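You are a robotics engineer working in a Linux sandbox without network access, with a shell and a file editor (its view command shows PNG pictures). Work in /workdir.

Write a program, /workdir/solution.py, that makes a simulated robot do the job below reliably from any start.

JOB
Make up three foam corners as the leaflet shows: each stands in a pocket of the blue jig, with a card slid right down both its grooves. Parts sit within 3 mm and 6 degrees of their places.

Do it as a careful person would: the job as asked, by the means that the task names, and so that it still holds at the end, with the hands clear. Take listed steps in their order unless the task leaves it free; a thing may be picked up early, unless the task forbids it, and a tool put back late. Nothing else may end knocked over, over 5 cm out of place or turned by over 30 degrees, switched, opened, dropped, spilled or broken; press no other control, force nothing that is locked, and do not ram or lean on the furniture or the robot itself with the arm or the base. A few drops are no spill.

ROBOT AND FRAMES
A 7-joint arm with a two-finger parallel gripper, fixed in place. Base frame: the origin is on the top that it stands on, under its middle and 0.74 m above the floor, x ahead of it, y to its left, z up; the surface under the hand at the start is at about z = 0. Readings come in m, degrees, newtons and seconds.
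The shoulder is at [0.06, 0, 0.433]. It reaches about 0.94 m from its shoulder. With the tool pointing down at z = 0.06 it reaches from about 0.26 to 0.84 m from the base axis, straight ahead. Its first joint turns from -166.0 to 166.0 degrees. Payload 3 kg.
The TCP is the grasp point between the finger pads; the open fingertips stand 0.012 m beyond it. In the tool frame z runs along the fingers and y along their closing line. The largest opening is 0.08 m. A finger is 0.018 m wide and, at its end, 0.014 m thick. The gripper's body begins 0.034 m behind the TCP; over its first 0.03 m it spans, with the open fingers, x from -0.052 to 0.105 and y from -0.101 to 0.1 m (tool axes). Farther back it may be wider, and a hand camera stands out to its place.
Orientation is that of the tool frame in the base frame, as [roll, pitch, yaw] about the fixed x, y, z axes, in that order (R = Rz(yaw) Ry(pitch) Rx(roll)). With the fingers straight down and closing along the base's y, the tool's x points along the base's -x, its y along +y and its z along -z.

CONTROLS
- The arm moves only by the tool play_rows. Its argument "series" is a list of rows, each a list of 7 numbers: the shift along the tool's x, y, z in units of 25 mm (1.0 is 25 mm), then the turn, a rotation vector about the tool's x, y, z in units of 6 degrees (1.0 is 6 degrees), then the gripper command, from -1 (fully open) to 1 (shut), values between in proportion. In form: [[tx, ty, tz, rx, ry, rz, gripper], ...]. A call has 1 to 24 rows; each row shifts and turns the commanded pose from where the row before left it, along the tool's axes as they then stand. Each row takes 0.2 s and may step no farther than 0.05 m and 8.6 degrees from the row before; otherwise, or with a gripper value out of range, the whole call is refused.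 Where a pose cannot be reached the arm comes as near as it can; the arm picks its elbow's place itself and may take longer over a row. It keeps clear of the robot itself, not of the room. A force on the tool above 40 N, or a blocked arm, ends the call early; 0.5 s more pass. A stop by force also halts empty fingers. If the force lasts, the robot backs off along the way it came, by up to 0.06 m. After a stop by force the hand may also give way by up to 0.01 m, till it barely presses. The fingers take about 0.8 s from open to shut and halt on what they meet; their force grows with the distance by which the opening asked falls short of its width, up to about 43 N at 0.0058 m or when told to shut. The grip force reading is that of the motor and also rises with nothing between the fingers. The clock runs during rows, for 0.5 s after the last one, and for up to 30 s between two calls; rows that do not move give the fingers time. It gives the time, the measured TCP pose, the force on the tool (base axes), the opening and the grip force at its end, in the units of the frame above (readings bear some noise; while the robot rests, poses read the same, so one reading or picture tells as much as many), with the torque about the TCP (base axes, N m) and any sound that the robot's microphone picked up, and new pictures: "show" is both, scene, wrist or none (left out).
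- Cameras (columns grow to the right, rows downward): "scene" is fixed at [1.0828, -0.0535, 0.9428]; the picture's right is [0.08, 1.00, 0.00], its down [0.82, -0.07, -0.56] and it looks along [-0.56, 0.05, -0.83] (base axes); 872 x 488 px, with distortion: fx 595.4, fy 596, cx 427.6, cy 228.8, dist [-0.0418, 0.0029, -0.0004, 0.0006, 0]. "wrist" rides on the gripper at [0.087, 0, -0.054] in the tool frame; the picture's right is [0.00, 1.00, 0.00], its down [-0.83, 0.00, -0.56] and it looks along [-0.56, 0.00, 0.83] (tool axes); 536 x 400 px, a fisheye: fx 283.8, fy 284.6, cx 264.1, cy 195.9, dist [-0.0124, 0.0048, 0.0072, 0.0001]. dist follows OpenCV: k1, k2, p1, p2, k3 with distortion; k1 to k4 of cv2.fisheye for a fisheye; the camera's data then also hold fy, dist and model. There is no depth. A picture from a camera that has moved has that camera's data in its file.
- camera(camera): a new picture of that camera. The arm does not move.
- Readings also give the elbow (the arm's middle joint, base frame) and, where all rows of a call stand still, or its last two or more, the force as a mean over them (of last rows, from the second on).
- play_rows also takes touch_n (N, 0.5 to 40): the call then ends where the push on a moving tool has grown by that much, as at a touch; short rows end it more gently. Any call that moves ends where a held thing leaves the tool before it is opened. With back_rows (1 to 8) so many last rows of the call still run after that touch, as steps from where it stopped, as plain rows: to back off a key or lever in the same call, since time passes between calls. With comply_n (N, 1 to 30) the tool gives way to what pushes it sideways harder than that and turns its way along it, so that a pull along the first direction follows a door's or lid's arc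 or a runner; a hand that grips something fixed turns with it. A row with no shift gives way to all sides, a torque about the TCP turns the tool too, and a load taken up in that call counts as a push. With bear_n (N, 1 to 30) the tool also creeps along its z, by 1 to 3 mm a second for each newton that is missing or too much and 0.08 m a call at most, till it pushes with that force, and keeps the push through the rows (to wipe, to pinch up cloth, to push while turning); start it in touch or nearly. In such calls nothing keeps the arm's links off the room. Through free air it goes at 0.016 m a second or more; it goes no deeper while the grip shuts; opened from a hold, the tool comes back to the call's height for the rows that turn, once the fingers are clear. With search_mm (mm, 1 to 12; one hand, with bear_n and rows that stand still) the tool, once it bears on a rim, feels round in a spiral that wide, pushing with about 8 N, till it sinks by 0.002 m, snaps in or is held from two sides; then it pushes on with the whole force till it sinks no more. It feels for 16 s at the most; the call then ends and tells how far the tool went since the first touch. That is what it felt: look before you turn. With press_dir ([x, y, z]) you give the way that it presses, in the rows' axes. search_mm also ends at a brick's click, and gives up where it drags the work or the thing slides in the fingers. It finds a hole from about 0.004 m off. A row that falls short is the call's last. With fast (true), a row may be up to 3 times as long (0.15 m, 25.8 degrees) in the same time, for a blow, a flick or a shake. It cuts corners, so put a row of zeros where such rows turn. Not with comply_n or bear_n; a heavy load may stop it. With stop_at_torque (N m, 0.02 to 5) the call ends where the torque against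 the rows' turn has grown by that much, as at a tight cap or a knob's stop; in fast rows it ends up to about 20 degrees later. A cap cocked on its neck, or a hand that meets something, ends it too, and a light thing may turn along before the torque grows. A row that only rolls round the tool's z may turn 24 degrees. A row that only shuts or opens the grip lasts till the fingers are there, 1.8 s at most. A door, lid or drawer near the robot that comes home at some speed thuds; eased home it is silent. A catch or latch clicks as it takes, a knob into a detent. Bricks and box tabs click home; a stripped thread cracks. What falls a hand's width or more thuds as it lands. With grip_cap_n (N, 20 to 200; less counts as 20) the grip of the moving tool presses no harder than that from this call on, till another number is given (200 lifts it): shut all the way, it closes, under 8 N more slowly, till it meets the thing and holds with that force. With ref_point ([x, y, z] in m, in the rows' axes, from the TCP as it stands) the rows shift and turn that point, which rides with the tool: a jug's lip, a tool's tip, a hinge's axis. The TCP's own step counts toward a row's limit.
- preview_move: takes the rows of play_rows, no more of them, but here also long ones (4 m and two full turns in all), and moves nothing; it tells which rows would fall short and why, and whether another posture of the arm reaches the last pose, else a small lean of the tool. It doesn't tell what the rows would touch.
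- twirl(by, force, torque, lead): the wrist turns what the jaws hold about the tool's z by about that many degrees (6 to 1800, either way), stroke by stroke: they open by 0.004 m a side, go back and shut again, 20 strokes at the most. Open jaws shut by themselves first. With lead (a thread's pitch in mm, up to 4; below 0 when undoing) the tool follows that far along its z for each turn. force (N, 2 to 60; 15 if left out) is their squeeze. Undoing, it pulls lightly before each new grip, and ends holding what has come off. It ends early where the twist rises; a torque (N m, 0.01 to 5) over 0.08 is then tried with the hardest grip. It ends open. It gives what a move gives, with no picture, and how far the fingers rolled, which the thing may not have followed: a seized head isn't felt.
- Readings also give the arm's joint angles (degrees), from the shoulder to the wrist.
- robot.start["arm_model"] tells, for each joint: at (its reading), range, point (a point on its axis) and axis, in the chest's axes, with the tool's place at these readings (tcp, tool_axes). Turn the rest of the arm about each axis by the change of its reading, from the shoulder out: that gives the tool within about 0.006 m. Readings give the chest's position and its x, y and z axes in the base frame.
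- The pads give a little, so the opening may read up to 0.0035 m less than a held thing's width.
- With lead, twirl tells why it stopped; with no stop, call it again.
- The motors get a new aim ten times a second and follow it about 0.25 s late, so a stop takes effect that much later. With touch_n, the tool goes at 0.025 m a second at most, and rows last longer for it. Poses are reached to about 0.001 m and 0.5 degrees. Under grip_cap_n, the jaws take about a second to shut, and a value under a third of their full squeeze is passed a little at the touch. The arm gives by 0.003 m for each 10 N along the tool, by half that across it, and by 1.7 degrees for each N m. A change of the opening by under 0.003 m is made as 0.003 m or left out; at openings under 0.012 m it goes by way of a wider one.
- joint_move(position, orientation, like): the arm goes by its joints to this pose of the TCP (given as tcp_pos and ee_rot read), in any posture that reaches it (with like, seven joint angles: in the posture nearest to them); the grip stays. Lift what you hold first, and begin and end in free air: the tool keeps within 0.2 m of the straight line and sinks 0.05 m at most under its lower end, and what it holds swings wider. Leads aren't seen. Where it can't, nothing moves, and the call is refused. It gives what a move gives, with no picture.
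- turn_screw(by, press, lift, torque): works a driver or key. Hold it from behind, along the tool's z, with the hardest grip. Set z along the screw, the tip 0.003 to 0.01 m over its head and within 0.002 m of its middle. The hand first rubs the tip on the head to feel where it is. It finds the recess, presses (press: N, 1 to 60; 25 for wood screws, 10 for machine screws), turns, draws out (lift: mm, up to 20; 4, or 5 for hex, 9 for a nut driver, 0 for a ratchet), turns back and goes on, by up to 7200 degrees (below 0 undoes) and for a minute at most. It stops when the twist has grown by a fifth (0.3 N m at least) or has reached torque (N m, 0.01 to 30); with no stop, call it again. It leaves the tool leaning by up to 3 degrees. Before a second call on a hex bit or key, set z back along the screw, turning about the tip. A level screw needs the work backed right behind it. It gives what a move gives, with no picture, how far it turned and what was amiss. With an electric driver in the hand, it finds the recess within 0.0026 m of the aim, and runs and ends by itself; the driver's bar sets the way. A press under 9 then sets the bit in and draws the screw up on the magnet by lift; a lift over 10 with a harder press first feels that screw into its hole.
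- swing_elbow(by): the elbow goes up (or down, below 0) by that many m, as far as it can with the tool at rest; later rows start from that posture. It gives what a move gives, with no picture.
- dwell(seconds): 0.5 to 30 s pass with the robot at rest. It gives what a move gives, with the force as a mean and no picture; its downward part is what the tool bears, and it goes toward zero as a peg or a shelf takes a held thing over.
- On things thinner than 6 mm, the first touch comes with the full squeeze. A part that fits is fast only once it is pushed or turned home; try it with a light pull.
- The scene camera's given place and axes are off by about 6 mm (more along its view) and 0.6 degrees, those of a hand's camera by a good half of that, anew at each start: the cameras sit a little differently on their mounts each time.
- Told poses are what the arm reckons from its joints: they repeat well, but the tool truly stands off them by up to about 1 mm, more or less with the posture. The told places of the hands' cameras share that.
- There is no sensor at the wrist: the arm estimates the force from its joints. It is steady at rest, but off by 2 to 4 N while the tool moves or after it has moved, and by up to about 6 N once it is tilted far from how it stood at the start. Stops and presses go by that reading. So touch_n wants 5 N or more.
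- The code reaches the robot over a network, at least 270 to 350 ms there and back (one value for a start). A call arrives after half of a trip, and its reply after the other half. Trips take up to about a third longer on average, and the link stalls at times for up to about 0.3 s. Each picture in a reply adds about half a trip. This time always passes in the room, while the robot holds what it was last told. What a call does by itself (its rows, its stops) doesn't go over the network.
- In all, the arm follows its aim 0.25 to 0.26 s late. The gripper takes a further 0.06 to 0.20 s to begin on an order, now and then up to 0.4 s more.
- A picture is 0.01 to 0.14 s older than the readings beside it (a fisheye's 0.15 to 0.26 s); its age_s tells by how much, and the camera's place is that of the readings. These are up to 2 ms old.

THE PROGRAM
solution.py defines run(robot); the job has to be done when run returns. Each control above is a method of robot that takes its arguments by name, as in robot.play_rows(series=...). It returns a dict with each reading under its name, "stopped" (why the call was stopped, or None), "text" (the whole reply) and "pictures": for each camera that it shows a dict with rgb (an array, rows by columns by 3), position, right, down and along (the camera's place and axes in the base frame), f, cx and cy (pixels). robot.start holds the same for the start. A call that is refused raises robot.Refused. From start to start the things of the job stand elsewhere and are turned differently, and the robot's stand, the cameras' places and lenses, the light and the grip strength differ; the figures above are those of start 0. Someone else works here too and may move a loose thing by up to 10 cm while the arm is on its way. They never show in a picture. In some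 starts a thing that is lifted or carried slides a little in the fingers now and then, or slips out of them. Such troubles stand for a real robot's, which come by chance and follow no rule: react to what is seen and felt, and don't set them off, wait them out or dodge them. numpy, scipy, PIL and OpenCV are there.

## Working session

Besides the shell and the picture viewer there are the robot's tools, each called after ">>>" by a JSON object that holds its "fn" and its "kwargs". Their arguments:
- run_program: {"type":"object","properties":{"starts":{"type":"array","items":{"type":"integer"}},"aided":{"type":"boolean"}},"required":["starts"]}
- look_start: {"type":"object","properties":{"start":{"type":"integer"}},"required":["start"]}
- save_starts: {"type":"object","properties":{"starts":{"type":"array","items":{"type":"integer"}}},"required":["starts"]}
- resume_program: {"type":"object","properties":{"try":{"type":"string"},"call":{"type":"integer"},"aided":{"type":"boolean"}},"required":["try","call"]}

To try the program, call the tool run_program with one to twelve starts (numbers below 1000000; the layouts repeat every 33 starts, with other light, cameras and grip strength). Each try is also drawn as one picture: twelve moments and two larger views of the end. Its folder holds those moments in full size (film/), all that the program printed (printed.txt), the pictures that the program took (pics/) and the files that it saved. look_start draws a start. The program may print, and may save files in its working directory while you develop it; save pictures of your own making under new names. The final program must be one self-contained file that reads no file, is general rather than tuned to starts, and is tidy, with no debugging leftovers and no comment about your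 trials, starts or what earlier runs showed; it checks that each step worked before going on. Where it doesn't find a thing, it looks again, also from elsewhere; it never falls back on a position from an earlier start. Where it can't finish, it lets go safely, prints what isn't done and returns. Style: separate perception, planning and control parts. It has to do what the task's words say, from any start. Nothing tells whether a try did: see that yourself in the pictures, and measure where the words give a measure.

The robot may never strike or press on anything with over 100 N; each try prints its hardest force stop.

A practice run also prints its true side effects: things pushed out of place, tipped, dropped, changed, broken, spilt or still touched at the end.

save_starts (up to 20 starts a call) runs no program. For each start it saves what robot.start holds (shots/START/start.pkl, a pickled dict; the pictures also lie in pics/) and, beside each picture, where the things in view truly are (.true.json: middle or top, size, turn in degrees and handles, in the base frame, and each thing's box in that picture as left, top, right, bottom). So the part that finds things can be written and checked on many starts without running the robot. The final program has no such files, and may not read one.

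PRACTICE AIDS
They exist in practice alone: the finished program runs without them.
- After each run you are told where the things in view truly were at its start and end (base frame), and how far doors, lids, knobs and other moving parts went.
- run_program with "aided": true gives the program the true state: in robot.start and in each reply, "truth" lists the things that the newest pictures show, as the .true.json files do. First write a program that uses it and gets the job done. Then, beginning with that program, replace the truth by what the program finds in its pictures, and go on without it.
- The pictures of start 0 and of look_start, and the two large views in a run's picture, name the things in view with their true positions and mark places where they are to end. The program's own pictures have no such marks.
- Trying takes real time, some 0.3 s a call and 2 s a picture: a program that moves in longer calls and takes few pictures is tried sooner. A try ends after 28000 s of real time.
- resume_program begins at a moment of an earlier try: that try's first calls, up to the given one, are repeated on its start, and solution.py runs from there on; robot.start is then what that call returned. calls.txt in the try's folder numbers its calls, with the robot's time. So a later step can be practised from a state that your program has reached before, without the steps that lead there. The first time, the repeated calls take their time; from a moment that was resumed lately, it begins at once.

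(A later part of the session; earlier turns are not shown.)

```bash
cd /workdir; cat src/c_find.py
```

```text
def doubts(across, height, lean, yaw):
    """Six figures of doubt about a pose, from millimetres and degrees."""
    return np.array([across * MM, across * MM, height * MM, lean, lean, yaw])


class Kind:
    """How a kind of thing is looked for: by the outline of its main face, of one colour, at one height."""

    def __init__(self, solid, colour, outline, level, foot, yaws, lean):
        self.solid, self.colour, self.outline = solid, colour, np.array(outline) * MM
        self.level, self.foot, self.yaws, self.lean = level * MM, foot * MM, yaws, lean


def rectangle(length, width):
    return [(-length / 2, -width / 2), (length / 2, -width / 2), (length / 2, width / 2), (-length / 2, width / 2)]


FOAMS = Kind(FOAM, "white", [(-45, -45), (-25, -45), (-25, 25), (45, 25), (45, 45), (-45, 45)],
             105, 5, range(0, 360, 6), 3.0)
JIGS = Kind(JIG, "blue", rectangle(345, 120), 14, 0, range(0, 180, 3), 0.1)
STANDS = Kind(STAND, "wood", rectangle(170, 170), 6, 0, range(0, 90, 4), 0.1)
WORKSPACE = np.array([[-0.25, -0.85], [1.1, 0.85]])


def plan_pixels(view, level, area, cell):
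    """The pixels of a grid on a level plane, and which of them the picture covers."""
    xs, ys = (np.arange(area[0][i], area[1][i], cell) for i in (0, 1))
    pixels = view.project(np.dstack([*np.meshgrid(xs, ys), np.full((len(ys), len(xs)), level)]))
    return pixels, view.frames(pixels, 2)


def outline_candidates(view, kind, area, count):
    """Poses where the kind's colour fills its outline and an edge runs round it, the best first."""
    cell = 3 * MM
    half = int(np.linalg.norm(kind.outline, axis=1).max() / cell) + 6
    pixels, covered = plan_pixels(view, kind.level, area, cell)
    colour = np.pad(view.sample(view.colour(kind.colour), pixels) * covered, half).astype(np.float32)
    flat = view.sample(view.image, pixels)
    dx, dy = (np.pad(cv2.Sobel(flat, cv2.CV_32F, *order, scale=1 / 8) * covered[..., None],
                     ((half, half), (half, half), (0, 0))) for order in ((1, 0), (0, 1)))
    xx, xy, yy = (dx * dx).sum(axis=2), (dx * dy).sum(axis=2), (dy * dy).sum(axis=2)
    best, turns = np.zeros(covered.shape, np.float32), np.zeros(covered.shape)

    def mean_under(image, mask):
        return cv2.matchTemplate(image, (mask / mask.sum()).astype(np.float32), cv2.TM_CCORR)

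    for yaw in kind.yaws:
        corners = np.round((kind.outline @ turn(UP, yaw)[:2, :2].T / cell + half) * 16).astype(np.int32)
        inside, *lines = np.zeros((3, 2 * half + 1, 2 * half + 1), np.uint8)
        cv2.fillPoly(inside, [corners], 1, shift=4)
        for i, (a, b) in enumerate(zip(corners, np.roll(corners, -1, axis=0))):
            cv2.line(lines[i % 2], a.tolist(), b.tolist(), 1, shift=4)
        c, s = float(np.cos(np.radians(yaw))), float(np.sin(np.radians(yaw)))
        slopes = [np.sqrt(np.abs(a * a * xx + 2 * a * b * xy + b * b * yy)) for a, b in ((-s, c), (c, s))]
        edges = 0
        for line, across, along in zip(lines, slopes, slopes[::-1]):
            strength = np.maximum(across - 1.2 * along - 1, 0)
            edges = edges + mean_under(cv2.GaussianBlur(strength / (strength + 5), (0, 0), 0.8), line) / 2
        filled = mean_under(colour, cv2.erode(inside, np.ones((3, 3), np.uint8)))
        if kind.solid is not FOAM:
            edges = edges + 0.4 * (filled - mean_under(colour, cv2.dilate(inside, np.ones((9, 9), np.uint8)) - inside))
        score = edges * ramp(filled, 0.1, 0.7)
        turns[score > best] = yaw
        best = np.maximum(best, score)
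    found = []
    while len(found) < count and best.max() > 0.1:
        row, column = np.unravel_index(best.argmax(), best.shape)
        found.append(level_pose(area[0][0] + column * cell, area[0][1] + row * cell, kind.foot, turns[row, column]))
        cv2.circle(best, (int(column), int(row)), 8, 0, -1)
    return found


def likeness(view, solid, pose, others=()):
    """From 0 to 1: how well the picture shows that thing at that pose."""
    edges, count = edge_support(view, solid, pose, others)
    colours = colour_support(view, solid, pose, others)[0]
    return edges * ramp(colours, 0.3, 0.7) * ramp(count / len(solid.edge_points), 0.03, 0.14)


def stands_on_table(view, solid, pose):
    """Whether table or board shows round a thing's foot."""
    radius = np.abs(solid.corners[:, :2]).max(axis=0) * 1.15 + 20 * MM
    angles = np.radians(np.arange(0, 360, 10))
    ring = np.clip(np.c_[np.cos(angles), np.sin(angles)] * 1.3, -1, 1) * radius
    points = transform(pose, np.c_[ring, np.zeros(len(ring))])
    pixels = view.project(points[view.sees(points, [(solid, pose)])])
    return np.sum(view.sample(view.colour("table") + view.colour("wood"), pixels)) > max(0.25 * len(pixels), 3)


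def locate(view, solid, guess, doubt, others=(), ranges=None, pivot=np.eye(4)):
    """A thing's pose near a guess, and its likeness there."""
    starts = [guess] + (search_nearby(view, solid, guess, ranges, others, pivot) if ranges else [])
    fits = [fit_edges([view], solid, start, doubt, others, prior=guess)[0] for start in starts]
    merits = [likeness(view, solid, pose, others) for pose in fits]
    best = int(np.argmax(merits)) if max(merits) > merits[0] + 0.05 else 0
    return fits[best], merits[best]


def slide_ranges(across, yaw, step=1.5):
    return {0: (across * MM, step * MM), 1: (across * MM, step * MM), 5: (yaw, step * 1.3)}


def placed(pose, parts):
    return [(solid, pose @ place) for solid, place in parts]


def cards_in(stand, slots):
    return [(CARD, stand @ SLOTS[i]) for i in slots]


def cards_show(view, stand, load, others=()):
    """From 0 to 1: how much kraft shows where the cards of a stand would be."""
    cards = placed(stand, load)
    shares, counts = np.array([colour_support(view, *card, [*others, (STAND, stand), *cards[:i], *cards[i + 1:]])
                               for i, card in enumerate(cards)]).T
    return ramp((shares @ counts + 8) / (counts.sum() + 10), -0.1, 0.75)


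def find_things(view, kind, area=WORKSPACE, others=(), tries=6, load=()):
    """Things of a kind that stand upright within an area: (pose, likeness), the best first.

    The load is what such a thing carries, as (shape, pose in its frame).
    """
    height_doubt = 2.0 if view.calibrated else 8.0
    doubt = doubts(10, height_doubt, max(kind.lean, height_doubt / 8), 6)
    found = []
    for candidate in outline_candidates(view, kind, area, tries):
        if kind is FOAMS and any(apart(candidate, pose)[0] < 0.06 and merit > 0.7 for pose, merit in found):
            continue
        for yaw in {JIG: (0, 180), STAND: (0, 90)}.get(kind.solid, (0,)):
            guess = candidate @ level_pose(0, 0, 0, yaw)
            if stands_on_table(view, kind.solid, guess):
                pose, merit = locate(view, kind.solid, guess, doubt, [*others, *placed(guess, load)],
                                     slide_ranges(9, 6, 2.2))
                found.append((pose, merit * (cards_show(view, pose, load, others) if kind is STANDS and load else 1)))
    distinct = []
    for pose, merit in sorted(found, key=lambda item: -item[1]):
        better = [(kind.solid, other) for other, _ in distinct]
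        if gap([(kind.solid, pose)], [*better, *others]) > -8 * MM:
            distinct.append((pose, likeness(view, FOAM, pose, [*others, *better]) if kind is FOAMS else merit))
    return sorted(distinct, key=lambda item: -item[1])


def table_edge(view, start, others):
    """The table's edge as a pose on it whose y points off the table, sought along the y of the start pose."""
    sides, lengths = np.arange(-0.12, 0.125, 0.01), np.arange(0, 0.35, MM)
    points = transform(start, [[x, y, 0] for x in sides for y in lengths])
    seen = view.sees(points, others).reshape(len(sides), -1)
    table = view.sample(view.colour("table"), view.project(points).reshape(len(sides), -1, 2))
    ends = np.cumsum((table - 0.5) * seen, axis=1).argmax(axis=1)
    clear = np.array([10 < end < len(lengths) - 10 and row[end - 10:end + 10].all() for row, end in zip(seen, ends)])
    if clear.sum() < 6:
        return None
    slope, length = siegelslopes(lengths[ends[clear]] + MM / 2, sides[clear])
    return start @ level_pose(0, length, 0, np.degrees(np.arctan(slope)))


def fit_held_corner(view, foam):
    """A held corner's pose, wherever it has slid between the pads; None if it doesn't show."""
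    for across, swing, step in ((10, 12, 1.5), (22, 40, 2.5)):
        ranges = {0: (across * MM, step * MM), 2: (across * MM, step * MM), 4: (swing, step)}
        pose, merit = locate(view, FOAM, foam, doubts(across / 2, across / 2, swing / 4, 2), (), ranges,
                             inverse(foam) @ view.tool)
        if merit > 0.65:
            break
    return pose if merit > 0.4 else None


def strip_along(view, start, end, before):
    """The picture, free of its tint, on a strip from before one point to another: half a pixel a sample."""
    first, last = view.project(np.array([start, end]))
    way = unit(last - first)
    along, across = np.arange(-before, np.linalg.norm(last - first), 0.5), np.arange(-14, 14.1, 0.5)
    pixels = first + along[:, None, None] * way + across[None, :, None] * way[::-1] * [1, -1]
    return view.sample(view.image, pixels) / np.exp(view.cast), pixels


def ridge_of(values, distance):
    """How far each value of a strip exceeds those at a distance on either side of it."""
    return values - np.maximum(np.roll(values, distance, axis=1), np.roll(values, -distance, axis=1))


def line_start(ridge, pixels, least):
    """The pixel where a thin line begins that runs on to the strip's end; None if there is no such line."""
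    column = np.maximum(ridge[len(ridge) // 2:], 0).mean(axis=0).argmax()
    if not 8 <= column < ridge.shape[1] - 8:
        return None
    strength = ridge[:, column - 4:column + 5].max(axis=1)
    present = strength > least
    row = int((np.cumsum(~present) - np.cumsum(present)).argmax())
    if present[row:].mean() < 0.6 or not 8 <= row < len(ridge) - 30:
        return None
    rising = np.clip(strength[row - 8:row + 8] / np.median(strength[row + 6:row + 24]), 0, 1)
    weights = np.maximum(ridge[row + 4:row + 40, column - 8:column + 9], 0).sum(axis=0)
    middle = weights @ pixels[row + 7, column - 8:column + 9] / weights.sum()
    return middle + (0.5 - rising.sum()) * (pixels[1, 0] - pixels[0, 0])


def card_tip(view, card):
    """The pixel of the near low corner of a card in the fingers, which is seen edge on."""
    strip, pixels = strip_along(view, *transform(card, [CARD_TIP, (CARD_TIP + CARD_SHOULDER) / 2]), 40)
    return line_start(ridge_of(np.maximum(strip[..., 0] - strip[..., 2], 0), 13), pixels, 9)


def card_heel(view, card):
    """The pixel of the far top corner of a card in the fingers."""
    strip, pixels = strip_along(view, *transform(card, [CARD_HEEL, CARD_SHOULDER]), 14)
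    levels = np.log(strip + 8)
    brown, dark = ridge_of(levels[..., 0] - levels[..., 2], 10), ridge_of(-levels[..., 1], 10)
    return line_start(np.minimum(np.maximum(brown, 0.4 * dark), 0.3), pixels, 0.12)


def fit_held_card(view, card):
    """A held card's pose, shifted so that its corners lie where the picture shows them; None if it doesn't show."""
    tip, heel = card_tip(view, card), card_heel(view, card)
    if tip is None:
        return None

    def misses(shift, heel):
        shown = view.project(transform(card, np.array([CARD_TIP, CARD_HEEL]) + shift * MM))
        sliding = [shift[2], 2.5] if heel is None else [shift[2] / 6, shown[1, 1] - heel[1]]
        return np.r_[(shown[0] - tip) / 0.4, shift[:2] / [1.5, 3], sliding]

    fits = [least_squares(misses, np.zeros(3), args=[pixel]) for pixel in (None, heel)]
    return card @ make_pose(min(fits, key=lambda fit: fit.cost).x * MM)


def groove_shows(view, foam, groove):
    """Whether a view looks at the open side of a groove."""
    return transform(inverse(foam @ GROOVES[groove]), view.eye)[1] < -0.03


def card_stands_proud(view, foam, groove):
    """How far the card in a groove stands above its place; None if no card shows there."""
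    heights = np.arange(60, 170) * MM
    points = np.array([[[x * MM, MM, z] for z in heights] for x in (-8, -4, 0, 4, 8)])
    pixels = view.project(transform(foam @ GROOVES[groove], points))
    kraft = np.median(view.sample(view.colour("dull kraft"), pixels) * view.frames(pixels), axis=0) > 0.5
    if kraft[:15].mean() < 0.6:
        return None
    return heights[8 + np.convolve(kraft[8:], np.ones(3))[2:].argmin()] - MM / 2 - CARD_HEIGHT


class Eyes:
    """Takes pictures and knows how the hand's camera sits."""

    def __init__(self, arm, start):
        wrist, scene = start["pictures"]["wrist"], start["pictures"]["scene"]
        self.arm = arm
        self.mount, self.mount_error = inverse(arm.tool) @ camera_pose(wrist), None
        rows, columns = wrist["rgb"].shape[:2]
        self.wrist_cast = colour_cast(wrist["rgb"][int(0.92 * rows):, columns // 3:2 * columns // 3])
        self.scene_cast = colour_cast(scene["rgb"])

    def wrist(self):
        picture = self.arm.picture("wrist")
        tool = make_pose(self.arm.tool[:3, 3], camera_pose(picture)[:3, :3] @ self.mount[:3, :3].T)
        return View(picture, self.wrist_cast, tool @ self.mount, self.mount_error, tool, self.arm.opening)

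    def scene(self):
        picture = self.arm.picture("scene")
        return View(picture, self.scene_cast, camera_pose(picture), tool=self.arm.tool, opening=self.arm.opening)

    def calibrate(self, views, sightings):
        """Fit the mount's error to views of the jig from several sides; gives the jig's pose."""
        mount_doubt, jig_doubt = doubts(5, 8, 0.5, 0.5), doubts(20, 0.3, 0.1, 5)
        level = level_pose(*sightings[0][:2, 3], 0, yaw_of(sightings[0]))

        def misses(values):
            error, jig = step_pose(values[:6] * mount_doubt), level @ step_pose(values[6:] * jig_doubt)
            return np.concatenate([step_between(jig, view.told @ error @ inverse(view.pose) @ seen)
                                   / doubts(0.7, 1, 0.5, 0.3) for view, seen in zip(views, sightings)] + [values])

        values = least_squares(misses, np.zeros(12), loss="soft_l1").x
        for view in views:
            view.pose = view.told @ step_pose(values[:6] * mount_doubt)
        jig, self.mount_error = fit_edges(views, JIG, level @ step_pose(values[6:] * jig_doubt), jig_doubt,
                                          mount_doubt=mount_doubt, prior=level)
        return jig
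```

```bash
cd /workdir; cat src/c_stray.py src/d_plan.py src/d_stray.py
```

```text
CARD_FACE = np.array(list(itertools.product(np.linspace(-22, 22, 7), [0], np.linspace(-37.5, 37.5, 11)))) * MM
CARD_OUTLINE = np.array([[-25.5, 0, 0], [25.5, 0, 0], [25.5, 0, 82], [-25.5, 0, 82]]) * MM
END_FOR_END = make_pose(CARD_HEIGHT * UP, np.diag([-1.0, 1.0, -1.0]))


def stray_evidence(view, things):
    """A map: 1 where kraft shows that no known card explains, 0 where a card could be hidden, and else -1."""
    def covered(parts):
        cover = np.zeros(view.image.shape[:2], np.uint8)
        for solid, pose in parts:
            pixels = view.project(transform(pose, solid.edge_points))
            cv2.fillConvexPoly(cover, cv2.convexHull(np.round(pixels).astype(np.int32)), 1)
        return cv2.dilate(cover, np.ones((5, 5), np.uint8)) > 0

    kraft = cv2.morphologyEx(view.colour("kraft"), cv2.MORPH_OPEN, np.ones((5, 5), np.uint8))
    hidden = covered(view.hand + [thing for thing in things if thing[0] is FOAM])
    evidence = np.where(hidden, kraft, 2 * kraft - 1) * ~covered(thing for thing in things if thing[0] is CARD)
    return cv2.GaussianBlur(evidence.astype(np.float32), (0, 0), 1.5)


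def stray_hints(views, maps, area, count=3):
    """Places within an area where the views agree on unexplained kraft, the likeliest first."""
    cell = 6 * MM
    grid = np.stack(np.meshgrid(*(np.arange(*span, cell) for span in [*area.T, (MM, 0.125)]), indexing="ij"), axis=-1)
    votes = 0
    for view, evidence in zip(views, maps):
        pixels = view.project(grid.reshape(len(grid), -1, 3))
        vote = view.sample(evidence, pixels) * view.frames(pixels)
        votes = votes + np.minimum(vote, 3 * vote).reshape(grid.shape[:3])
    mass, hints = gaussian_filter(np.maximum(votes - len(views) / 3, 0), 2.5), []
    while len(hints) < count and mass.max() > 0.02:
        hints.append(grid[np.unravel_index(mass.argmax(), mass.shape)])
        mass[np.linalg.norm(grid - hints[-1], axis=-1) < 0.06] = 0
    return hints


def stray_guesses(views, maps, hint, tribes=10, brood=60):
    """Poses of a card near a hint that cover the most evidence, bred from random ones; the best first."""
    def merits(middles, turns):
        axes = turns.as_matrix()
        points = middles[:, None] + CARD_FACE @ axes.transpose(0, 2, 1)
        total = 10 * np.minimum(points[..., 2].min(axis=1), 0)
        for view, evidence in zip(views, maps):
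            pixels = view.project(points)
            facing = np.abs(np.sum(unit(view.eye - middles) * axes[..., 1], axis=1))
            facing *= (np.linalg.norm(view.eye - hint) / np.linalg.norm(view.eye - middles, axis=1)) ** 2
            total += facing * (view.sample(evidence, pixels) * view.frames(pixels)).mean(axis=1)
        return total

    chance = np.random.default_rng(0)
    middles, turns = hint + chance.normal(0, 0.01, (3000, 3)), Rotation.from_quat(chance.normal(size=(3000, 4)))
    best = np.argsort(-merits(middles, turns))[:3 * tribes:3]
    for spread in np.geomspace(1, 0.04, 22):
        parents = np.repeat(best, brood)
        steps = chance.normal(0, spread, (len(parents), 6)) * (np.arange(len(parents)) % brood > 0)[:, None]
        middles, turns = middles[parents] + 0.008 * steps[:, :3], turns[parents] * Rotation.from_rotvec(steps[:, 3:] / 3)
        scores = merits(middles, turns)
        best = scores.reshape(tribes, brood).argmax(axis=1) + brood * np.arange(tribes)
    return [make_pose(middles[i], turns[i].as_matrix()) @ make_pose(-CARD.middle) for i in best[np.argsort(-scores[best])]]


def stray_likeness(views, card, things):
    edges, counts = np.array([edge_support(view, CARD, card, things) for view in views]).T
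    colours, areas = np.array([colour_support(view, CARD, card, things) for view in views]).T
    return edges @ counts / (counts.sum() + 10) * ramp(colours @ areas / (areas.sum() + 10), 0.3, 0.7)


def find_stray(views, area, things):
    """The pose and the likeness of a card within an area that is none of the known things."""
    maps, found = [stray_evidence(view, things) for view in views], []
    for hint in stray_hints(views, maps, area):
        for guess in stray_guesses(views, maps, hint)[:4]:
            card = fit_edges(views, CARD, guess, doubts(5, 5, 6, 6), things)[0]
            found.append((card, stray_likeness(views, card, things)))
        if max(merit for _, merit in found) > 0.7:
            break
    return max(found, key=lambda item: item[1], default=(None, 0.0))

# ======================================================================================
# Planning
# ======================================================================================

HAND_DOWN = np.diag([-1.0, 1.0, -1.0])
TRAVEL_HEIGHT, CARRY_HEIGHT, SEARCH_HEIGHT = 0.19, 0.225, 0.32
INNER_RADIUS, CARD_RADIUS = 0.36, 0.33
FOAM_GRIP_DEPTH, CARD_GRIP_DEPTHS = 11 * MM, (8 * MM, 5 * MM, 2 * MM)
FOAM_OPENING, CARD_OPENING, RAIL_OPENING, RAIL_GRIP = 46 * MM, 22 * MM, 30 * MM, 22 * MM
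LEAST_SPARE = 3 * MM


class Reach:
    """What the arm can reach, from the arm's own model."""

    def __init__(self, start):
        model = start["arm_model"]
        points, along = np.array(model["point"]), np.array(model["tool_axes"])[2]
        self.shoulder = np.array(start["chest position"]) + points[0] @ np.array(start["chest axes"])
        self.stretch = np.linalg.norm(points[3] - points[0]) + np.linalg.norm(points[4] - points[3])
        hand = np.array(model["tcp"]) - points[4]
        self.hand_length = abs(hand @ along)
        self.wrist_offset = np.sqrt(hand @ hand - self.hand_length ** 2)
        self.roll_range = -np.array(model["range"][6])[::-1]

    def spare(self, tool):
        """How much farther the arm could stretch at this pose of the tool."""
        back = self.shoulder - (tool[:3, 3] - self.hand_length * tool[:3, 2])
        height = back @ tool[:3, 2]
        return self.stretch - np.hypot(height, np.linalg.norm(back - height * tool[:3, 2]) - self.wrist_offset)

    def radius(self, pose):
        return np.linalg.norm((pose[:3, 3] - self.shoulder)[:2])

    def bearing(self, position):
        return np.degrees(np.arctan2(position[1] - self.shoulder[1], position[0] - self.shoulder[0]))

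    def at_radius(self, tool, radius):
        return shifted(tool, unit((tool[:3, 3] - self.shoulder) * [1, 1, 0]) * (radius - self.radius(tool)))

    def kept_out(self, tool, radius=INNER_RADIUS):
        """The pose, moved away from the robot's body if it lies inside the radius."""
        return self.at_radius(tool, max(radius, self.radius(tool)))

    def within(self, tool):
        """The pose, drawn in towards the robot as far as the arm needs to reach it."""
        while self.spare(tool) < LEAST_SPARE and self.radius(tool) > INNER_RADIUS:
            tool = self.at_radius(tool, self.radius(tool) - 3 * MM)
        return tool

    def split(self, tool):
        """A tool's turn as its lean from straight down and its heading, counted as the last joint counts it."""
        axis = np.cross(-UP, tool[:3, 2])
        lean = axis / max(np.linalg.norm(axis), 1e-12) * angle_between(-UP, tool[:3, 2])
        upright = make_pose(axes=Rotation.from_rotvec(-lean, degrees=True).as_matrix() @ tool[:3, :3] @ HAND_DOWN)
        middle = self.roll_range.mean() + self.bearing(tool[:3, 3])
        return lean, middle + (yaw_of(upright) - middle + 180) % 360 - 180

    def roll_spare(self, tool):
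        """About how many degrees the last joint stands from its nearer stop."""
        roll = self.split(tool)[1] - self.bearing(tool[:3, 3])
        return min(roll - self.roll_range[0], self.roll_range[1] - roll)

    def upright_place(self, tool):
        """The pose, moved to where the upper arm stands upright, so that it can roll without swinging the hand."""
        return shifted(self.at_radius(at_height(tool, 0.4), 0.54), self.hand_length * (tool[:3, 2] + UP))

    def plain_posture(self, tool):
        """Rough joint angles for a pose, with the elbow straight up."""
        bearing = self.bearing(tool[:3, 3])
        return np.array([bearing, 0, 0, 120, 0, 60, bearing - self.split(tool)[1]])

    def path(self, start, goal, stride, turn_stride=8.0):
        """Poses along the straight line, the hand turning the way round that keeps its last joint in range."""
        (lean0, yaw0), (lean1, yaw1) = self.split(start), self.split(goal)
        if apart(start, goal)[1] < 20:
            yaw1 = yaw0 + (yaw1 - yaw0 + 180) % 360 - 180
        swing = np.hypot(np.linalg.norm(lean1 - lean0), yaw1 - yaw0) * 1.1
        count = int(max(1, np.ceil(apart(start, goal)[0] / stride), np.ceil(swing / turn_stride)))
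        least = min(self.radius(start), self.radius(goal), INNER_RADIUS) - MM
        return [self.kept_out(make_pose(start[:3, 3] + part * (goal[:3, 3] - start[:3, 3]),
                                        Rotation.from_rotvec(lean0 + part * (lean1 - lean0), degrees=True).as_matrix()
                                        @ turn(UP, yaw0 + part * (yaw1 - yaw0)) @ HAND_DOWN), least)
                for part in np.arange(1, count + 1) / count]


def backed_off(tool, distance):
    return tool @ make_pose((0, 0, -distance))


def at_height(pose, height):
    return shifted(pose, (height - pose[2, 3]) * UP)


def viewpoint(reach, mount, target, heading, height, slope=60):
    """A pose of the tool at a height from which the hand's camera looks down a slope at a point, along a heading."""
    natural = np.degrees(np.arcsin(mount[2, 2]))
    outward = heading + (reach.bearing(target) - heading + 180) % 360 - 180
    options = itertools.product(np.linspace(heading, outward, 7), range(slope, 14, -7), (0, 20, -20, 40, -40))
    for way, tilt, pan in sorted(options, key=lambda o: abs(o[0] - heading) - 2 * o[1] + abs(o[2]) / 3):
        upright = turn(UP, way + pan) @ HAND_DOWN
        axes = turn(upright[:, 1], tilt - natural) @ upright
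        sight, tool = turn(UP, -pan) @ axes @ mount[:3, 2], make_pose(target - axes @ mount[:3, 3], axes)
        tool = reach.kept_out(shifted(tool, sight * (height - tool[2, 3]) / sight[2]))
        if reach.spare(tool) > 0.015 and reach.roll_spare(tool) > 15:
            return tool
    raise Trouble("that place is too far away to look at")


def low_points(parts):
    points = np.vstack([transform(pose, np.vstack([solid.edge_points, solid.skin])) for solid, pose in parts])
    return points[points[:, 2] < max(0.16, points[:, 2].min() + MM)]


def gap(parts, things):
    """The least gap between some parts and some things, both lists of (shape, pose)."""
    points = low_points(parts)
    return min([solid.distance(transform(inverse(pose), points)).min() for solid, pose in things], default=1.0)


def clearance(parts, things):
    """The least gap between some parts and the things or the table."""
    return min(gap(parts, things), low_points(parts)[:, 2].min() - 6 * MM)


def whole_hand(tool, opening):
    return hand_parts(tool, opening) + [(HAND_FITTINGS, tool)]


class Grasp:
    """A pinch on a corner's wall. With a skew the corner swings square to the pads as they shut."""

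    def __init__(self, wall, side, along, pitch, skew):
        self.choice = wall, side, along, pitch, skew
        self.wall, self.pitch, self.skew = wall, pitch, skew
        way = np.array([[1.0, 0, 0], [0, -1.0, 0]][wall])
        point = np.array([[-45, 35, 0], [-35, 45, 0]][wall]) * MM + along * way + (FOAM_HEIGHT - FOAM_GRIP_DEPTH) * UP
        closing = np.cross(-UP, side * way)
        axes = turn(closing, pitch) @ np.c_[side * way, closing, -UP]
        self.tool = make_pose(point, turn(way, skew) @ axes)
        self.held = inverse(make_pose(point, axes))
        self.cost = abs(pitch) + 2.5 * abs(skew) + 0.4 * abs(along - 56 * MM) / MM + 3 * (side < 0)
        self.upright = abs(pitch) <= 10


GRASPS = sorted((Grasp(*choice) for choice in itertools.product(
    (0, 1), (1, -1), np.array([49, 56, 63]) * MM, range(-45, 46, 5), range(-40, 41, 5))), key=lambda g: g.cost)


def grasp_fits(reach, grasp, foam, things):
    tool = foam @ grasp.tool
    if reach.spare(tool) < LEAST_SPARE or reach.roll_spare(tool) < 20:
        return False
    way_in = [backed_off(tool, d) for d in (0, 0.012, 0.024)]
    return (all(clearance(whole_hand(pose, FOAM_OPENING), [(FOAM, foam)]) > 2 * MM for pose in way_in)
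            and clearance(whole_hand(foam @ inverse(grasp.held), WALL + 3 * MM), [(FOAM, foam)]) > 1 * MM
            and all(clearance(whole_hand(pose, FOAM_OPENING), things) > 4 * MM for pose in way_in[::2]))


def can_seat(reach, tool, things):
    """Whether the tool can take this pose to stand a corner in the jig."""
    return (angle_between(tool[:3, 2], -UP) < 25 and reach.roll_spare(tool) > 15 and reach.spare(tool) > 0.015
            and gap(whole_hand(tool, FOAM_OPENING), things) > 2 * MM)


def plan_grasp(reach, foam, seat, things):
    """The best grasp of a corner, if possible one that serves to stand it in its seat too; None if there is none."""
    best = None
    for grasp in GRASPS:
        if best and grasp.cost >= best[0]:
            break
        tool, placing = foam @ grasp.tool, seat @ inverse(grasp.held)
        if reach.spare(tool) < LEAST_SPARE:
            continue
        direct = grasp.upright and reach.roll_spare(placing) > 20 and reach.spare(placing) > 0.02
        cost = grasp.cost + 0.2 * max(0, 70 - reach.roll_spare(tool)) + 0.5 * max(0, 0.02 - reach.spare(tool)) / MM
        cramp = 0.2 * max(0, 70 - reach.roll_spare(placing)) + 0.5 * max(0, 0.34 - reach.radius(placing)) / MM
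        cost += min(cramp, 29) if direct else 30
        if (not best or cost < best[0]) and grasp_fits(reach, grasp, foam, things):
            best = cost, grasp


def plan_resting_place(reach, foam, held, landmarks, things):
    """A free place within easy reach, among the landmarks, where a held corner can be stood to be taken anew."""
    corners = np.array([pose[:2, 3] for pose in landmarks])
    weights = np.array([w for w in itertools.product(range(7), repeat=len(corners)) if sum(w) == 6]) / 6
    options = []
    for (x, y), swing in itertools.product(weights @ corners, (0, -30, 30, -60, 60)):
        place = level_pose(x, y, 6 * MM, yaw_of(foam) + swing)
        tool = place @ inverse(held)
        if reach.radius(place) < 0.76 and reach.spare(tool) > 0.02 and reach.roll_spare(tool) > 20:
            options.append((apart(place, foam)[0] + abs(swing) * MM, place, tool))
    for _, place, tool in sorted(options, key=lambda option: option[0]):
        if gap([(FOAM, place)], things) > 25 * MM and clearance(whole_hand(tool, FOAM_OPENING), things) > 6 * MM:
            return place
    return None


def away_from_robot(reach, stand):
    """The level direction across the stand's slots that leads away from the robot."""
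    across = stand[:3, 1] * [1, 1, 0]
    return across * np.sign(across @ (stand[:3, 3] - reach.shoulder))


def inside_edge(edge, pose):
    """How far a place lies within the table's edge."""
    return -transform(inverse(edge), pose[:3, 3])[1]


def plan_card_order(reach, stand, slots, jig):
    """Slots in the order to empty them: the outer line first, and in each line the one nearer to the jig."""
    away = stand[:3, :3].T @ away_from_robot(reach, stand)
    return sorted(slots, key=lambda slot: (-round(SLOTS[slot][:3, 3] @ away, 3), apart(stand @ SLOTS[slot], jig)[0]))


def plan_stand_shift(reach, stand, slots, edge, things):
    """How to draw the stand away from the robot's body so that the hand gets at the cards in these slots."""
    def innermost(shift):
        return min(reach.radius(shifted(stand, shift * away) @ SLOTS[slot]) for slot in slots)

    shift, away = 0.0, away_from_robot(reach, stand)
    if innermost(shift) < CARD_RADIUS - 0.015:
        while (innermost(shift) < CARD_RADIUS and inside_edge(edge, shifted(stand, shift * away)) > 0.07
               and gap([(STAND, shifted(stand, (shift + 5 * MM) * away))], things) > 4 * MM):
            shift += 5 * MM
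    return shift * away


def plan_rail_grasp(reach, stand, shift, things):
    """The pose of the tool that pinches a slot's rails and has room to slide the stand; None if there is none."""
    options = []
    for slot, flip in itertools.product(SLOTS, (0, 180)):
        tool = at_height(stand @ slot, RAIL_GRIP) @ make_pose(axes=turn(UP, flip) @ HAND_DOWN)
        way = [shifted(tool, part * shift) for part in np.linspace(0, 1, 5)]
        room = min(gap(whole_hand(pose, RAIL_OPENING), things) for pose in way)
        if room > 5 * MM and reach.roll_spare(tool) > 15:
            options.append((3 * min(room, 0.015) + reach.radius(way[-1]) + 1e-4 * reach.roll_spare(tool), tool))
    return max(options, key=lambda option: option[0])[1] if options else None


def card_in_hand(depth):
    """A card in the tool's frame, its x towards the camera, pinched so far below its top."""
    return inverse(make_pose((0, 0, CARD_HEIGHT - depth), np.diag([1.0, -1.0, -1.0])))


def plan_card_grasp(reach, card, things):
    """The pose of the tool that pinches a card's top, and the card in the tool's frame."""
    options = []
    for flip, depth in itertools.product((0, 180), CARD_GRIP_DEPTHS):
        held = card_in_hand(depth)
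        tool = card @ level_pose(0, 0, 0, flip) @ inverse(held)
        room = min(gap(whole_hand(tool, CARD_OPENING), things), 3 * MM)
        options.append((20 * room / MM + depth / MM + 0.2 * min(reach.roll_spare(tool), 90), tool, held))
    return max(options, key=lambda option: option[0])[1:]


SCOOP_OPENING, SCOOP_ANGLES, OVERHANG = 26 * MM, (35, 40, 45), 20 * MM
HALF_TURN = level_pose(0, 0, 0, 180)
FACE_UP = make_pose((0, -CARD_HEIGHT / 2, MM), turn([1, 0, 0], -90))


def hand_has_room(poses, opening, things, edge, margin=2 * MM):
    """Whether the hand keeps clear of the things and of the table, which ends at its edge, at all these poses."""
    for tool in poses:
        parts = whole_hand(tool, opening)
        beyond, above = transform(inverse(edge), low_points(parts))[:, 1:].T
        if np.maximum(beyond, above).min() < margin or gap(parts, things) < margin:
            return False
    return True


def scoops(reach, card, edge, things):
    """Ways to take a stray card by a free end, which one pad raises till it lies along the fingers.

    Each is the tool's poses from the approach to the pinch, and the card in the tool's frame.
    """
    held = card_in_hand(CARD_GRIP_DEPTHS[0])
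    for lying in sorted((card, card @ END_FOR_END), key=lambda pose: -pose[2, 2]):
        lying = lying if lying[2, 1] > 0 else lying @ HALF_TURN
        slope = np.degrees(np.arctan2(lying[2, 2], lying[2, 1]))
        if slope < -10 or abs(lying[2, 0]) > 0.5:
            continue
        for rise in sorted({min(90 - slope, angle) for angle in SCOOP_ANGLES}):
            raised = lying @ make_pose(axes=turn([1, 0, 0], -rise))
            contact = transform(raised, [0, -SCOOP_OPENING / 2, CARD_HEIGHT - FINGERTIP])
            ends = [transform(lying, turn([1, 0, 0], -angle) @ UP * (CARD_HEIGHT + room)) for angle, room
                    in [(0, 5 * MM)] + [(angle, -1.5 * MM) for angle in np.arange(0, rise - 12, 6)]]
            for tool in sorted((raised @ flip @ inverse(held) for flip in (np.eye(4), HALF_TURN)),
                               key=lambda pose: -reach.roll_spare(pose)):
                way = [shifted(tool, end - contact) for end in ends * (len(ends) > 1)] + [tool]
                way.insert(0, backed_off(way[0], 0.03))
                if (all(reach.spare(pose) > 0.01 and reach.roll_spare(pose) > 15 for pose in way)
                        and hand_has_room(way[:2] + way[:1:-3], SCOOP_OPENING, things, edge)):
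                    yield way, held


def footing(card):
    """A level pose on the table under a card's middle, with its y along the card."""
    return level_pose(*transform(card, CARD.middle)[:2], 0, np.degrees(np.arctan2(-card[0, 2], card[1, 2])))


def card_can_slide(card, shift, things):
    count = int(np.linalg.norm(shift) / (6 * MM)) + 1
    points = transform(card, CARD.edge_points) + np.arange(1, count + 1)[:, None, None] / count * shift
    return all(solid.distance(transform(inverse(pose), points.reshape(-1, 3))).min() > -1.5 * MM
               for solid, pose in things)


def plan_press(reach, card, shift, twist, edge, things):
    """Where fingertips can press on a card to drag and twist it: the tool at the start and end, and the opening."""
    place, tall = footing(card), [thing for thing in things if thing[0] in (FOAM, CARD)]
    downhill = -np.sign(card[2, 2]) * (abs(card[2, 2]) > 0.1)
    grips = [(0, 0, 46 * MM)] if twist else itertools.product(
        np.array([22, 10] if downhill else [0, -20, 20]) * MM * (downhill or 1), (90, 60, 120, 30, 150, 0), [8 * MM])
    for (along, yaw, opening), flip in itertools.product(grips, (0, 180)):
        start = place @ make_pose((0, along, FINGERTIP + 3 * MM), turn(UP, yaw + flip) @ HAND_DOWN)
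        goal = make_pose(start[:3, 3] + shift, turn(UP, twist) @ start[:3, :3])
        way = [start, *reach.path(start, goal, 0.02, 15)]
        if (all(reach.radius(pose) > CARD_RADIUS - 0.04 and reach.roll_spare(pose) > 15 for pose in way)
                and inside_edge(edge, goal) > 5 * MM and hand_has_room(way, opening, tall, edge)):
            height = transform(card, CARD.middle + along * UP)[2] + 0.02 * np.tan(np.arccos(abs(card[2, 1])))
            return shifted(start, height * UP), goal, opening
    return None


def plan_drag(reach, card, edge, things):
    """The next drag that brings a lying card towards a place where its end juts over the table's edge."""
    if abs(card[2, 1]) < 0.8:
        return None
    place = footing(card)
    along, askew = transform(inverse(edge), place[:3, 3])[0], (yaw_of(place) - yaw_of(edge) + 90) % 180 - 90
    wanted = askew if abs(askew) < 40 else 20 * np.sign(askew)
    inside = CARD_HEIGHT / 2 * np.cos(np.radians(wanted)) - OVERHANG
    goals = [edge @ level_pose(along + x, -inside, 0, wanted) for x in np.arange(-0.15, 0.16, 0.03)]
    goals = [goal for goal in goals if any(scoops(reach, goal @ FACE_UP, edge, things))]
    stops = [shifted(place, turn(UP, yaw_of(card) + yaw)[:, 0] * length)
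             for yaw in range(0, 360, 15) for length in (0.04, 0.07, 0.1, 0.14)]
    stops = [stop for stop in stops if inside_edge(edge, stop) > 0.025 and gap([(CARD, stop @ FACE_UP)], things) > 4 * MM
             and card_can_slide(card, (stop - place)[:3, 3], things)]
    routes = [(goal, goal) for goal in goals] + list(itertools.product(stops, goals))
    on_table = transform(card, CARD_OUTLINE)[:, 2].max() < 5 * MM
    for stop, goal in sorted(routes, key=lambda r: apart(place, r[0])[0] + 1.2 * apart(*r)[0] + 0.03 * (r[0] is not r[1])):
        shift, direct = (stop - place)[:3, 3], stop is goal
        if card_can_slide(*((card, shift) if direct else (stop @ FACE_UP, (goal - stop)[:3, 3])), things):
            twist = np.clip(2.5 * (wanted - askew), -70, 70) * (direct and on_table)
            press = plan_press(reach, card, shift, twist, edge, things)
            if press is not None:
                return press
    return None


def plan_shove(reach, card, edge, things):
    """A push on a card's side edge that slides it off what it leans on: the tool at the start and at the end."""
    side = unit(max(card[:3, 0], card[:3, 2], key=lambda axis: -abs(axis[2])) * [1, 1, 0])
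    points = transform(card, CARD.edge_points)
    for height, sign, aside, yaw in itertools.product((0.01, 0.028, 0.046, 0.06), (1, -1), (0, 5, -5, 10, -10),
                                                      range(0, 360, 90)):
        way, level = sign * side, points[np.abs(points[:, 2] - height - 4 * MM) < 3 * MM]
        if len(level) and inside_edge(edge, shifted(card, 0.09 * way)) > 0.04:
            touch = level[(level @ way).argmin()] + aside * MM * np.cross(UP, way)
            start = make_pose([*(touch - 0.028 * way)[:2], height + FINGERTIP], np.c_[way, np.cross(UP, way), UP]
                              @ turn(UP, yaw) @ HAND_DOWN)
            poses = [shifted(start, length * way) for length in np.linspace(0, 0.09, 7)]
            if (all(reach.radius(pose) > CARD_RADIUS - 0.04 and reach.roll_spare(pose) > 15 for pose in poses)
                    and card_can_slide(card, 0.07 * way, things) and gap(whole_hand(start, 0), [(CARD, card)]) > 2 * MM
                    and hand_has_room(poses, 0, things, edge)):
                return start, poses[-1]
    return None
```

```bash
cd /workdir; cat src/e_control.py src/f_scout.py
```

```text
# ======================================================================================
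# Control
# ======================================================================================

ROW_SHIFT, ROW_TURN, ROWS_A_CALL, FULL_OPENING = 25 * MM, 6.0, 24, 80 * MM
FOAM_SQUEEZE, CARD_SQUEEZE, TOUCH = 25, 200, 8


class Arm:
    """Moves the tool through poses and keeps the newest readings."""

    def __init__(self, robot, reach):
        self.robot, self.reach = robot, reach
        self._read(robot.start)
        self.aim, self.asked_opening = self.tool, self.opening

    def _read(self, reply):
        self.reply, self.opening = reply, reply["gripper_width"]
        self.tool = make_pose(reply["tcp_pos"], Rotation.from_euler("xyz", reply["ee_rot"], degrees=True).as_matrix())

    def _rows(self, poses):
        grip = float(np.clip(1 - 2 * self.asked_opening / FULL_OPENING, -1, 1))
        return [[*(step[:3] / ROW_SHIFT).tolist(), *(step[3:] / ROW_TURN).tolist(), grip]
                for step in map(step_between, [self.aim] + poses, poses)]

    def _play(self, poses, **options):
        """Play rows through the poses; gives why that ended early, or None."""
        for first in range(0, len(poses), ROWS_A_CALL):
            part = poses[first:first + ROWS_A_CALL]
            self._read(self.robot.play_rows(series=self._rows(part), **options))
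            distance, angle = apart(part[-1], self.tool)
            if self.reply["stopped"] or distance > 12 * MM or angle > 4 or "out of reach" in self.reply["text"]:
                self.aim = self.tool
                return self.reply["stopped"] or "the arm fell short"
            self.aim = part[-1] @ step_pose(0.3 * step_between(part[-1], self.tool))
        return None

    def move(self, *goals, stride=40 * MM):
        """Go through the poses on straight lines, with a short halt at each."""
        poses = []
        for start, goal in zip((self.aim,) + goals, goals):
            distance, angle = apart(start, goal)
            if distance > 0.05 * MM or angle > 0.05:
                poses += poses[-1:] + self.reach.path(start, goal, stride)
        stop = self._play(poses)
        if stop:
            raise Trouble(stop)

    def travel(self, goal, height=TRAVEL_HEIGHT):
        """Up to a height that clears the things, across, and down to the goal."""
        above, over = (self.reach.within(self.reach.kept_out(at_height(pose, max(height, pose[2, 3]))))
                       for pose in (self.aim, goal))
        if self.reach.radius(self.aim) < INNER_RADIUS or self._wound():
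            self.move(above)
            self._raise_elbow()
            if self._wound():
                self.straighten()
            above = self.aim
        self.move(above, over, goal)
        self._raise_elbow()

    def feel(self, goal, stride=4 * MM, touch=TOUCH):
        """Creep to a pose; gives how far short of it something stops the tool twice over."""
        short = np.inf
        while True:
            start = self.aim
            stop = self._play(self.reach.path(start, goal, stride), touch_n=touch)
            before, short = short, apart(self.tool, goal)[0]
            if not stop or short < 1.5 * MM or before - short < 2 * MM:
                return short
            self._play([shifted(self.aim, 3 * MM * unit(start[:3, 3] - goal[:3, 3]))])

    def drag(self, goal):
        """Press down on what lies under the fingertips and take it along, following it down any step."""
        poses = [self.aim] * 2 + self.reach.path(self.aim, at_height(goal, self.aim[2, 3]), 4 * MM, 3.0)
        for first in range(0, len(poses), ROWS_A_CALL):
            self._play([at_height(pose, self.aim[2, 3]) for pose in poses[first:first + ROWS_A_CALL]], bear_n=TOUCH)
            self.aim = self.tool
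            if self.reply["stopped"]:
                break

    def reaches(self, goal):
        """Whether the arm could travel to a pose."""
        over = self.reach.kept_out(at_height(goal, TRAVEL_HEIGHT))
        rows = self._rows(self.reach.path(self.aim, over, 0.2, 30) + [goal])
        return "would fall short" not in self.robot.preview_move(series=rows)["text"]

    def _wound(self):
        """Whether the upper arm or the forearm has rolled far round, as they do near the robot's body."""
        _, _, upper_arm, _, forearm = self.reply["joint angles"][:5]
        return abs(upper_arm) > 60 or abs(forearm) > 90

    def _raise_elbow(self):
        _, shoulder, upper_arm = self.reply["joint angles"][:3]
        if abs(upper_arm) > 20 and abs(shoulder) > 5:
            self._read(self.robot.swing_elbow(by=0.3))

    def straighten(self):
        """Go by the joints to the plain posture, high over the table."""
        pose = self.reach.upright_place(self.aim)
        with contextlib.suppress(Trouble):
            self.move(pose)
        self._raise_elbow()
        angles = Rotation.from_matrix(pose[:3, :3]).as_euler("xyz", degrees=True)
        with contextlib.suppress(self.robot.Refused):
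            self._read(self.robot.joint_move(position=pose[:3, 3].tolist(), orientation=angles.tolist(),
                                             like=self.reach.plain_posture(pose).tolist()))
        self.aim = self.tool

    def open(self, width):
        if width != self.asked_opening:
            self.asked_opening = width
            self._play([self.aim] * 2)

    def pinch(self, force):
        self.asked_opening = 0.0
        self._play([self.aim] * 2, grip_cap_n=force)

    def picture(self, camera):
        self._play([self.aim], show=camera)
        return self.reply["pictures"][camera]


# ======================================================================================
# Keeping track of the things
# ======================================================================================

SURE, LIKELY, POSSIBLE = 0.68, 0.55, 0.35


def around(pose, radius):
    return pose[:2, 3] + np.array([[-radius], [radius]])


def levelled(pose):
    return level_pose(*pose[:2, 3], 0, yaw_of(pose))


class World:
    """What is known of where the things are."""

    def __init__(self):
        self.jig = self.stand = self.edge = None
        self.loose, self.vacated, self.strays, self.seated, self.faced = [], [], [], {}, set()
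        self.lost_at = []
        self.stocked = set(range(len(SLOTS)))

    def things(self, *but):
        """The known things as (shape, pose), without those at the given poses."""
        things = [(JIG, self.jig), (STAND, self.stand)]
        things += [(FOAM, pose) for pose in [*self.loose, *self.seated.values()]]
        things += [(CARD, self.seated[pocket] @ GROOVES[groove]) for pocket, groove in self.faced]
        things += [(CARD, pose) for pose in self.strays]
        things += [] if self.stand is None else cards_in(self.stand, self.stocked)
        return [(solid, pose) for solid, pose in things if pose is not None and all(pose is not b for b in but)]

    def apart_from_stand(self):
        return [thing for thing in self.things(self.stand) if thing[0] is not CARD]

    def jig_load(self):
        return [(FOAM, POCKETS[pocket]) for pocket in self.seated]

    def cards_astray(self):
        return len(SLOTS) - len(self.stocked) - len(self.faced)

    def faced_at(self, pocket):
        return {pair for pair in self.faced if pair[0] == pocket}

    def seat(self, pocket):
        return self.jig @ POCKETS[pocket]

    def landmarks(self):
        return [pose for pose in (self.jig, self.stand, *self.loose, *self.vacated) if pose is not None]


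class Scout:
    """Moves the hand's camera about to find the things, and notes them in the world."""

    def __init__(self, arm, reach, eyes, world):
        self.arm, self.reach, self.eyes, self.world = arm, reach, eyes, world

    def look_at(self, pose, swing=0, height=SEARCH_HEIGHT, slope=60):
        """A view of a place, along the line from the robot turned by the swing."""
        heading = self.reach.bearing(pose[:3, 3]) + swing
        self.arm.travel(viewpoint(self.reach, self.eyes.mount, pose[:3, 3], heading, height, slope), height)
        return self.eyes.wrist()

    def overviews(self):
        """Views of the whole table from both cameras, with the arm at one place after another."""
        known = self.world.landmarks() or [self.arm.tool]
        middle = np.mean([self.reach.bearing(pose[:3, 3]) for pose in known])
        for bearing, radius in ((0, 0.6), (35, 0.45), (-35, 0.65), (0, 0.8)):
            place = make_pose(self.reach.shoulder * [1, 1, 0] + turn(UP, middle + bearing)[:, 0] * radius)
            yield self.look_at(place, height=0.42)
            yield self.eyes.scene()

    def seek(self, find, hints, name):
        """Look at each hint, then at whatever the views from elsewhere suggest, till the thing shows clearly."""
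        suggested = (pose for view in self.overviews() for pose, merit in find(view, WORKSPACE)[:2] if merit > POSSIBLE)
        tried = []
        for hint in itertools.chain(hints, suggested):
            looks = sum(apart(hint, other)[0] < 0.05 for other in tried)
            if looks < 3 and self.reach.radius(hint) < 1.0:
                tried.append(hint)
                view = self.look_at(hint, (0, 70, -70)[looks])
                clear = [pose for pose, merit in find(view, around(hint, 0.25))
                         if merit > (LIKELY if looks == 2 else SURE)]
                if clear:
                    return clear, view
        raise Trouble(f"{name} is nowhere to be seen")

    def survey(self):
        """Find the jig, learn from it how the hand's camera sits, and find the stand and the corners."""
        first = self.eyes.scene()
        self.arm.move(at_height(self.arm.aim, max(self.arm.aim[2, 3], SEARCH_HEIGHT)))
        rough = self.seek(self.jigs, [pose for pose, _ in self.jigs(first, WORKSPACE)[:1]], "the jig")[0][0]
        views, sightings = [], []
        for swing, height in ((-60, 0.26), (20, 0.19), (100, 0.26), (170, 0.19), (-20, 0.26), (60, 0.19)):
            if len(views) < 4:
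                axes = turn(UP, self.reach.bearing(rough[:3, 3]) + swing) @ HAND_DOWN
                self.arm.travel(self.reach.kept_out(make_pose([*rough[:2, 3], height], axes)))
                view = self.eyes.wrist()
                for jig, merit in self.jigs(view, around(rough, 0.25))[:1]:
                    if merit > SURE and all(apart(jig, other)[0] < 0.025 for other in sightings[-1:]):
                        views, sightings = views + [view], sightings + [jig]
                    elif merit > SURE:
                        views, sightings, rough = [view], [jig], jig
        if len(views) < 3:
            raise Trouble("the jig doesn't show from enough sides")
        self.world.jig = self.eyes.calibrate(views, sightings)
        self.world.loose = [pose for pose, merit in self.corners(first, WORKSPACE) if merit > SURE][:len(POCKETS)]
        view = self.find_stand([pose for pose, merit in self.stands(first, WORKSPACE)[:1] if merit > POSSIBLE])
        away = away_from_robot(self.reach, self.world.stand)
        self.find_edge(view, make_pose(self.world.stand[:3, 3], np.c_[np.cross(away, UP), away, UP]))

    def find_edge(self, view, start):
        """Find the table's edge along the y of a pose on the table."""
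        for swing in (0, 60, -60, None):
            edge = table_edge(view, start, self.world.things())
            if edge is not None:
                self.world.edge = edge
                return
            if swing is not None:
                view = self.look_at(start @ make_pose((0, 0.15, 0)), swing)
        raise Trouble("the table's edge doesn't show")

    def jigs(self, view, area):
        return find_things(view, JIGS, area, tries=6 if area is WORKSPACE else 2, load=self.world.jig_load())

    def stands(self, view, area):
        return find_things(view, STANDS, area, self.world.apart_from_stand(), load=cards_in(np.eye(4), self.world.stocked))

    def corners(self, view, area):
        return find_things(view, FOAMS, area, self.world.things(*self.world.loose), 16 if area is WORKSPACE else 10)

    def find_stand(self, hints):
        """Find the stand, turned so that its slots keep their numbers; gives the view that shows it."""
        found, view = self.seek(self.stands, hints, "the card stand")
        before, stand = self.world.stand, levelled(found[0])
        if before is not None and apart(before, stand)[1] > 90:
            stand = stand @ level_pose(0, 0, 0, 180)
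        self.world.stand = stand
        return view

    def find_jig(self):
        """Find the jig anew, and let the corners in it follow."""
        world = self.world
        jig = levelled(self.seek(self.jigs, [world.jig], "the jig")[0][0])
        world.seated = {pocket: jig @ inverse(world.jig) @ foam for pocket, foam in world.seated.items()}
        world.jig = jig

    def find_corners(self):
        """Find loose corners; gives those just seen, the nearest first."""
        world = self.world
        found, _ = self.seek(self.corners, sorted(world.loose, key=self.reach.radius), "a loose corner")
        unseen = [pose for pose in world.loose if all(apart(pose, other)[0] > 0.12 for other in found)]
        world.loose = (found + unseen)[:len(POCKETS) - len(world.seated)]
        return sorted(found[:len(world.loose)], key=self.reach.radius)

    def find_card(self, place):
        """Look round a place, from more and more sides, for a card that has gone astray; None if none shows."""
        world, views = self.world, []
        place = level_pose(*transform(place, CARD.middle)[:2], 0.02)
        for swing in (0, 80, -80, 160, -130, 40):
            views.append(self.look_at(place, swing, TRAVEL_HEIGHT + 0.02))
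            if len(views) == 1 and apart(place, world.stand)[0] < 0.2:
                stand = self.confirm(views[0], STAND, world.stand, doubts(4, 0.5, 0.1, 3))
                world.stand = world.stand if stand is None else stand
            if len(views) >= 3:
                card, merit = find_stray(views, around(place, 0.2), world.things())
                if merit > SURE:
                    break
        if merit < LIKELY:
            return None
        if inside_edge(world.edge, card) < 0.1:
            edges = [table_edge(view, level_pose(*card[:2, 3], 0, yaw_of(world.edge)) @ make_pose((0, -0.1, 0)),
                                [*world.things(), (CARD, card)]) for view in views]
            edges = sorted((edge for edge in edges if edge is not None), key=lambda edge: inside_edge(edge, card))
            world.edge = edges[len(edges) // 2] if edges else world.edge
        return card

    def confirm(self, view, solid, pose, doubt, held=(), least=LIKELY):
        """The pose of a known thing as a view shows it; None if it isn't there."""
        others = [*self.world.things(pose), *held]
        pose, merit = locate(view, solid, pose if solid is FOAM else levelled(pose), doubt, others, slide_ranges(2 * doubt[0] / MM, 4))
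        return pose if merit > least else None

    def inspect(self, pocket):
        """Look into a seated corner; gives its offset from its place and how far each card in it stands proud."""
        world = self.world
        foam = world.seated[pocket]
        facing = yaw_of(foam) + 135 - self.reach.bearing(foam[:3, 3])
        for aside in (0, 25, -25):
            view = self.look_at(shifted(foam, 0.05 * UP), facing + aside, TRAVEL_HEIGHT, 50)
            jig = self.confirm(view, JIG, world.jig, doubts(3, 1, 0.2, 1), least=POSSIBLE)
            if jig is None:
                self.find_jig()
                raise Trouble("the jig wasn't where it had been")
            world.jig, seat = jig, jig @ POCKETS[pocket]
            foam = world.seated[pocket] = seat @ levelled(inverse(seat) @ foam)
            seen = self.confirm(view, FOAM, foam, doubts(3, 0.2, 0.1, 3))
            if seen is None:
                continue
            offset = step_between(seat, seen)
            prouds = {groove: card_stands_proud(view, seen, groove) if groove_shows(view, seen, groove)
                      else 0.0 if (pocket, groove) in world.faced else None for groove in range(len(GROOVES))}
            faced = {(pocket, groove) for groove, proud in prouds.items() if proud is not None}
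            if np.abs(offset[:2]).max() < 7 * MM and (faced == world.faced_at(pocket) or aside < 0):
                world.seated[pocket], world.faced = seen, world.faced - world.faced_at(pocket) | faced
                return offset, {groove: prouds[groove] for _, groove in faced}
        world.faced -= world.faced_at(pocket)
        world.loose.insert(0, world.seated.pop(pocket))
        raise Trouble("the corner doesn't stand in its pocket")
```

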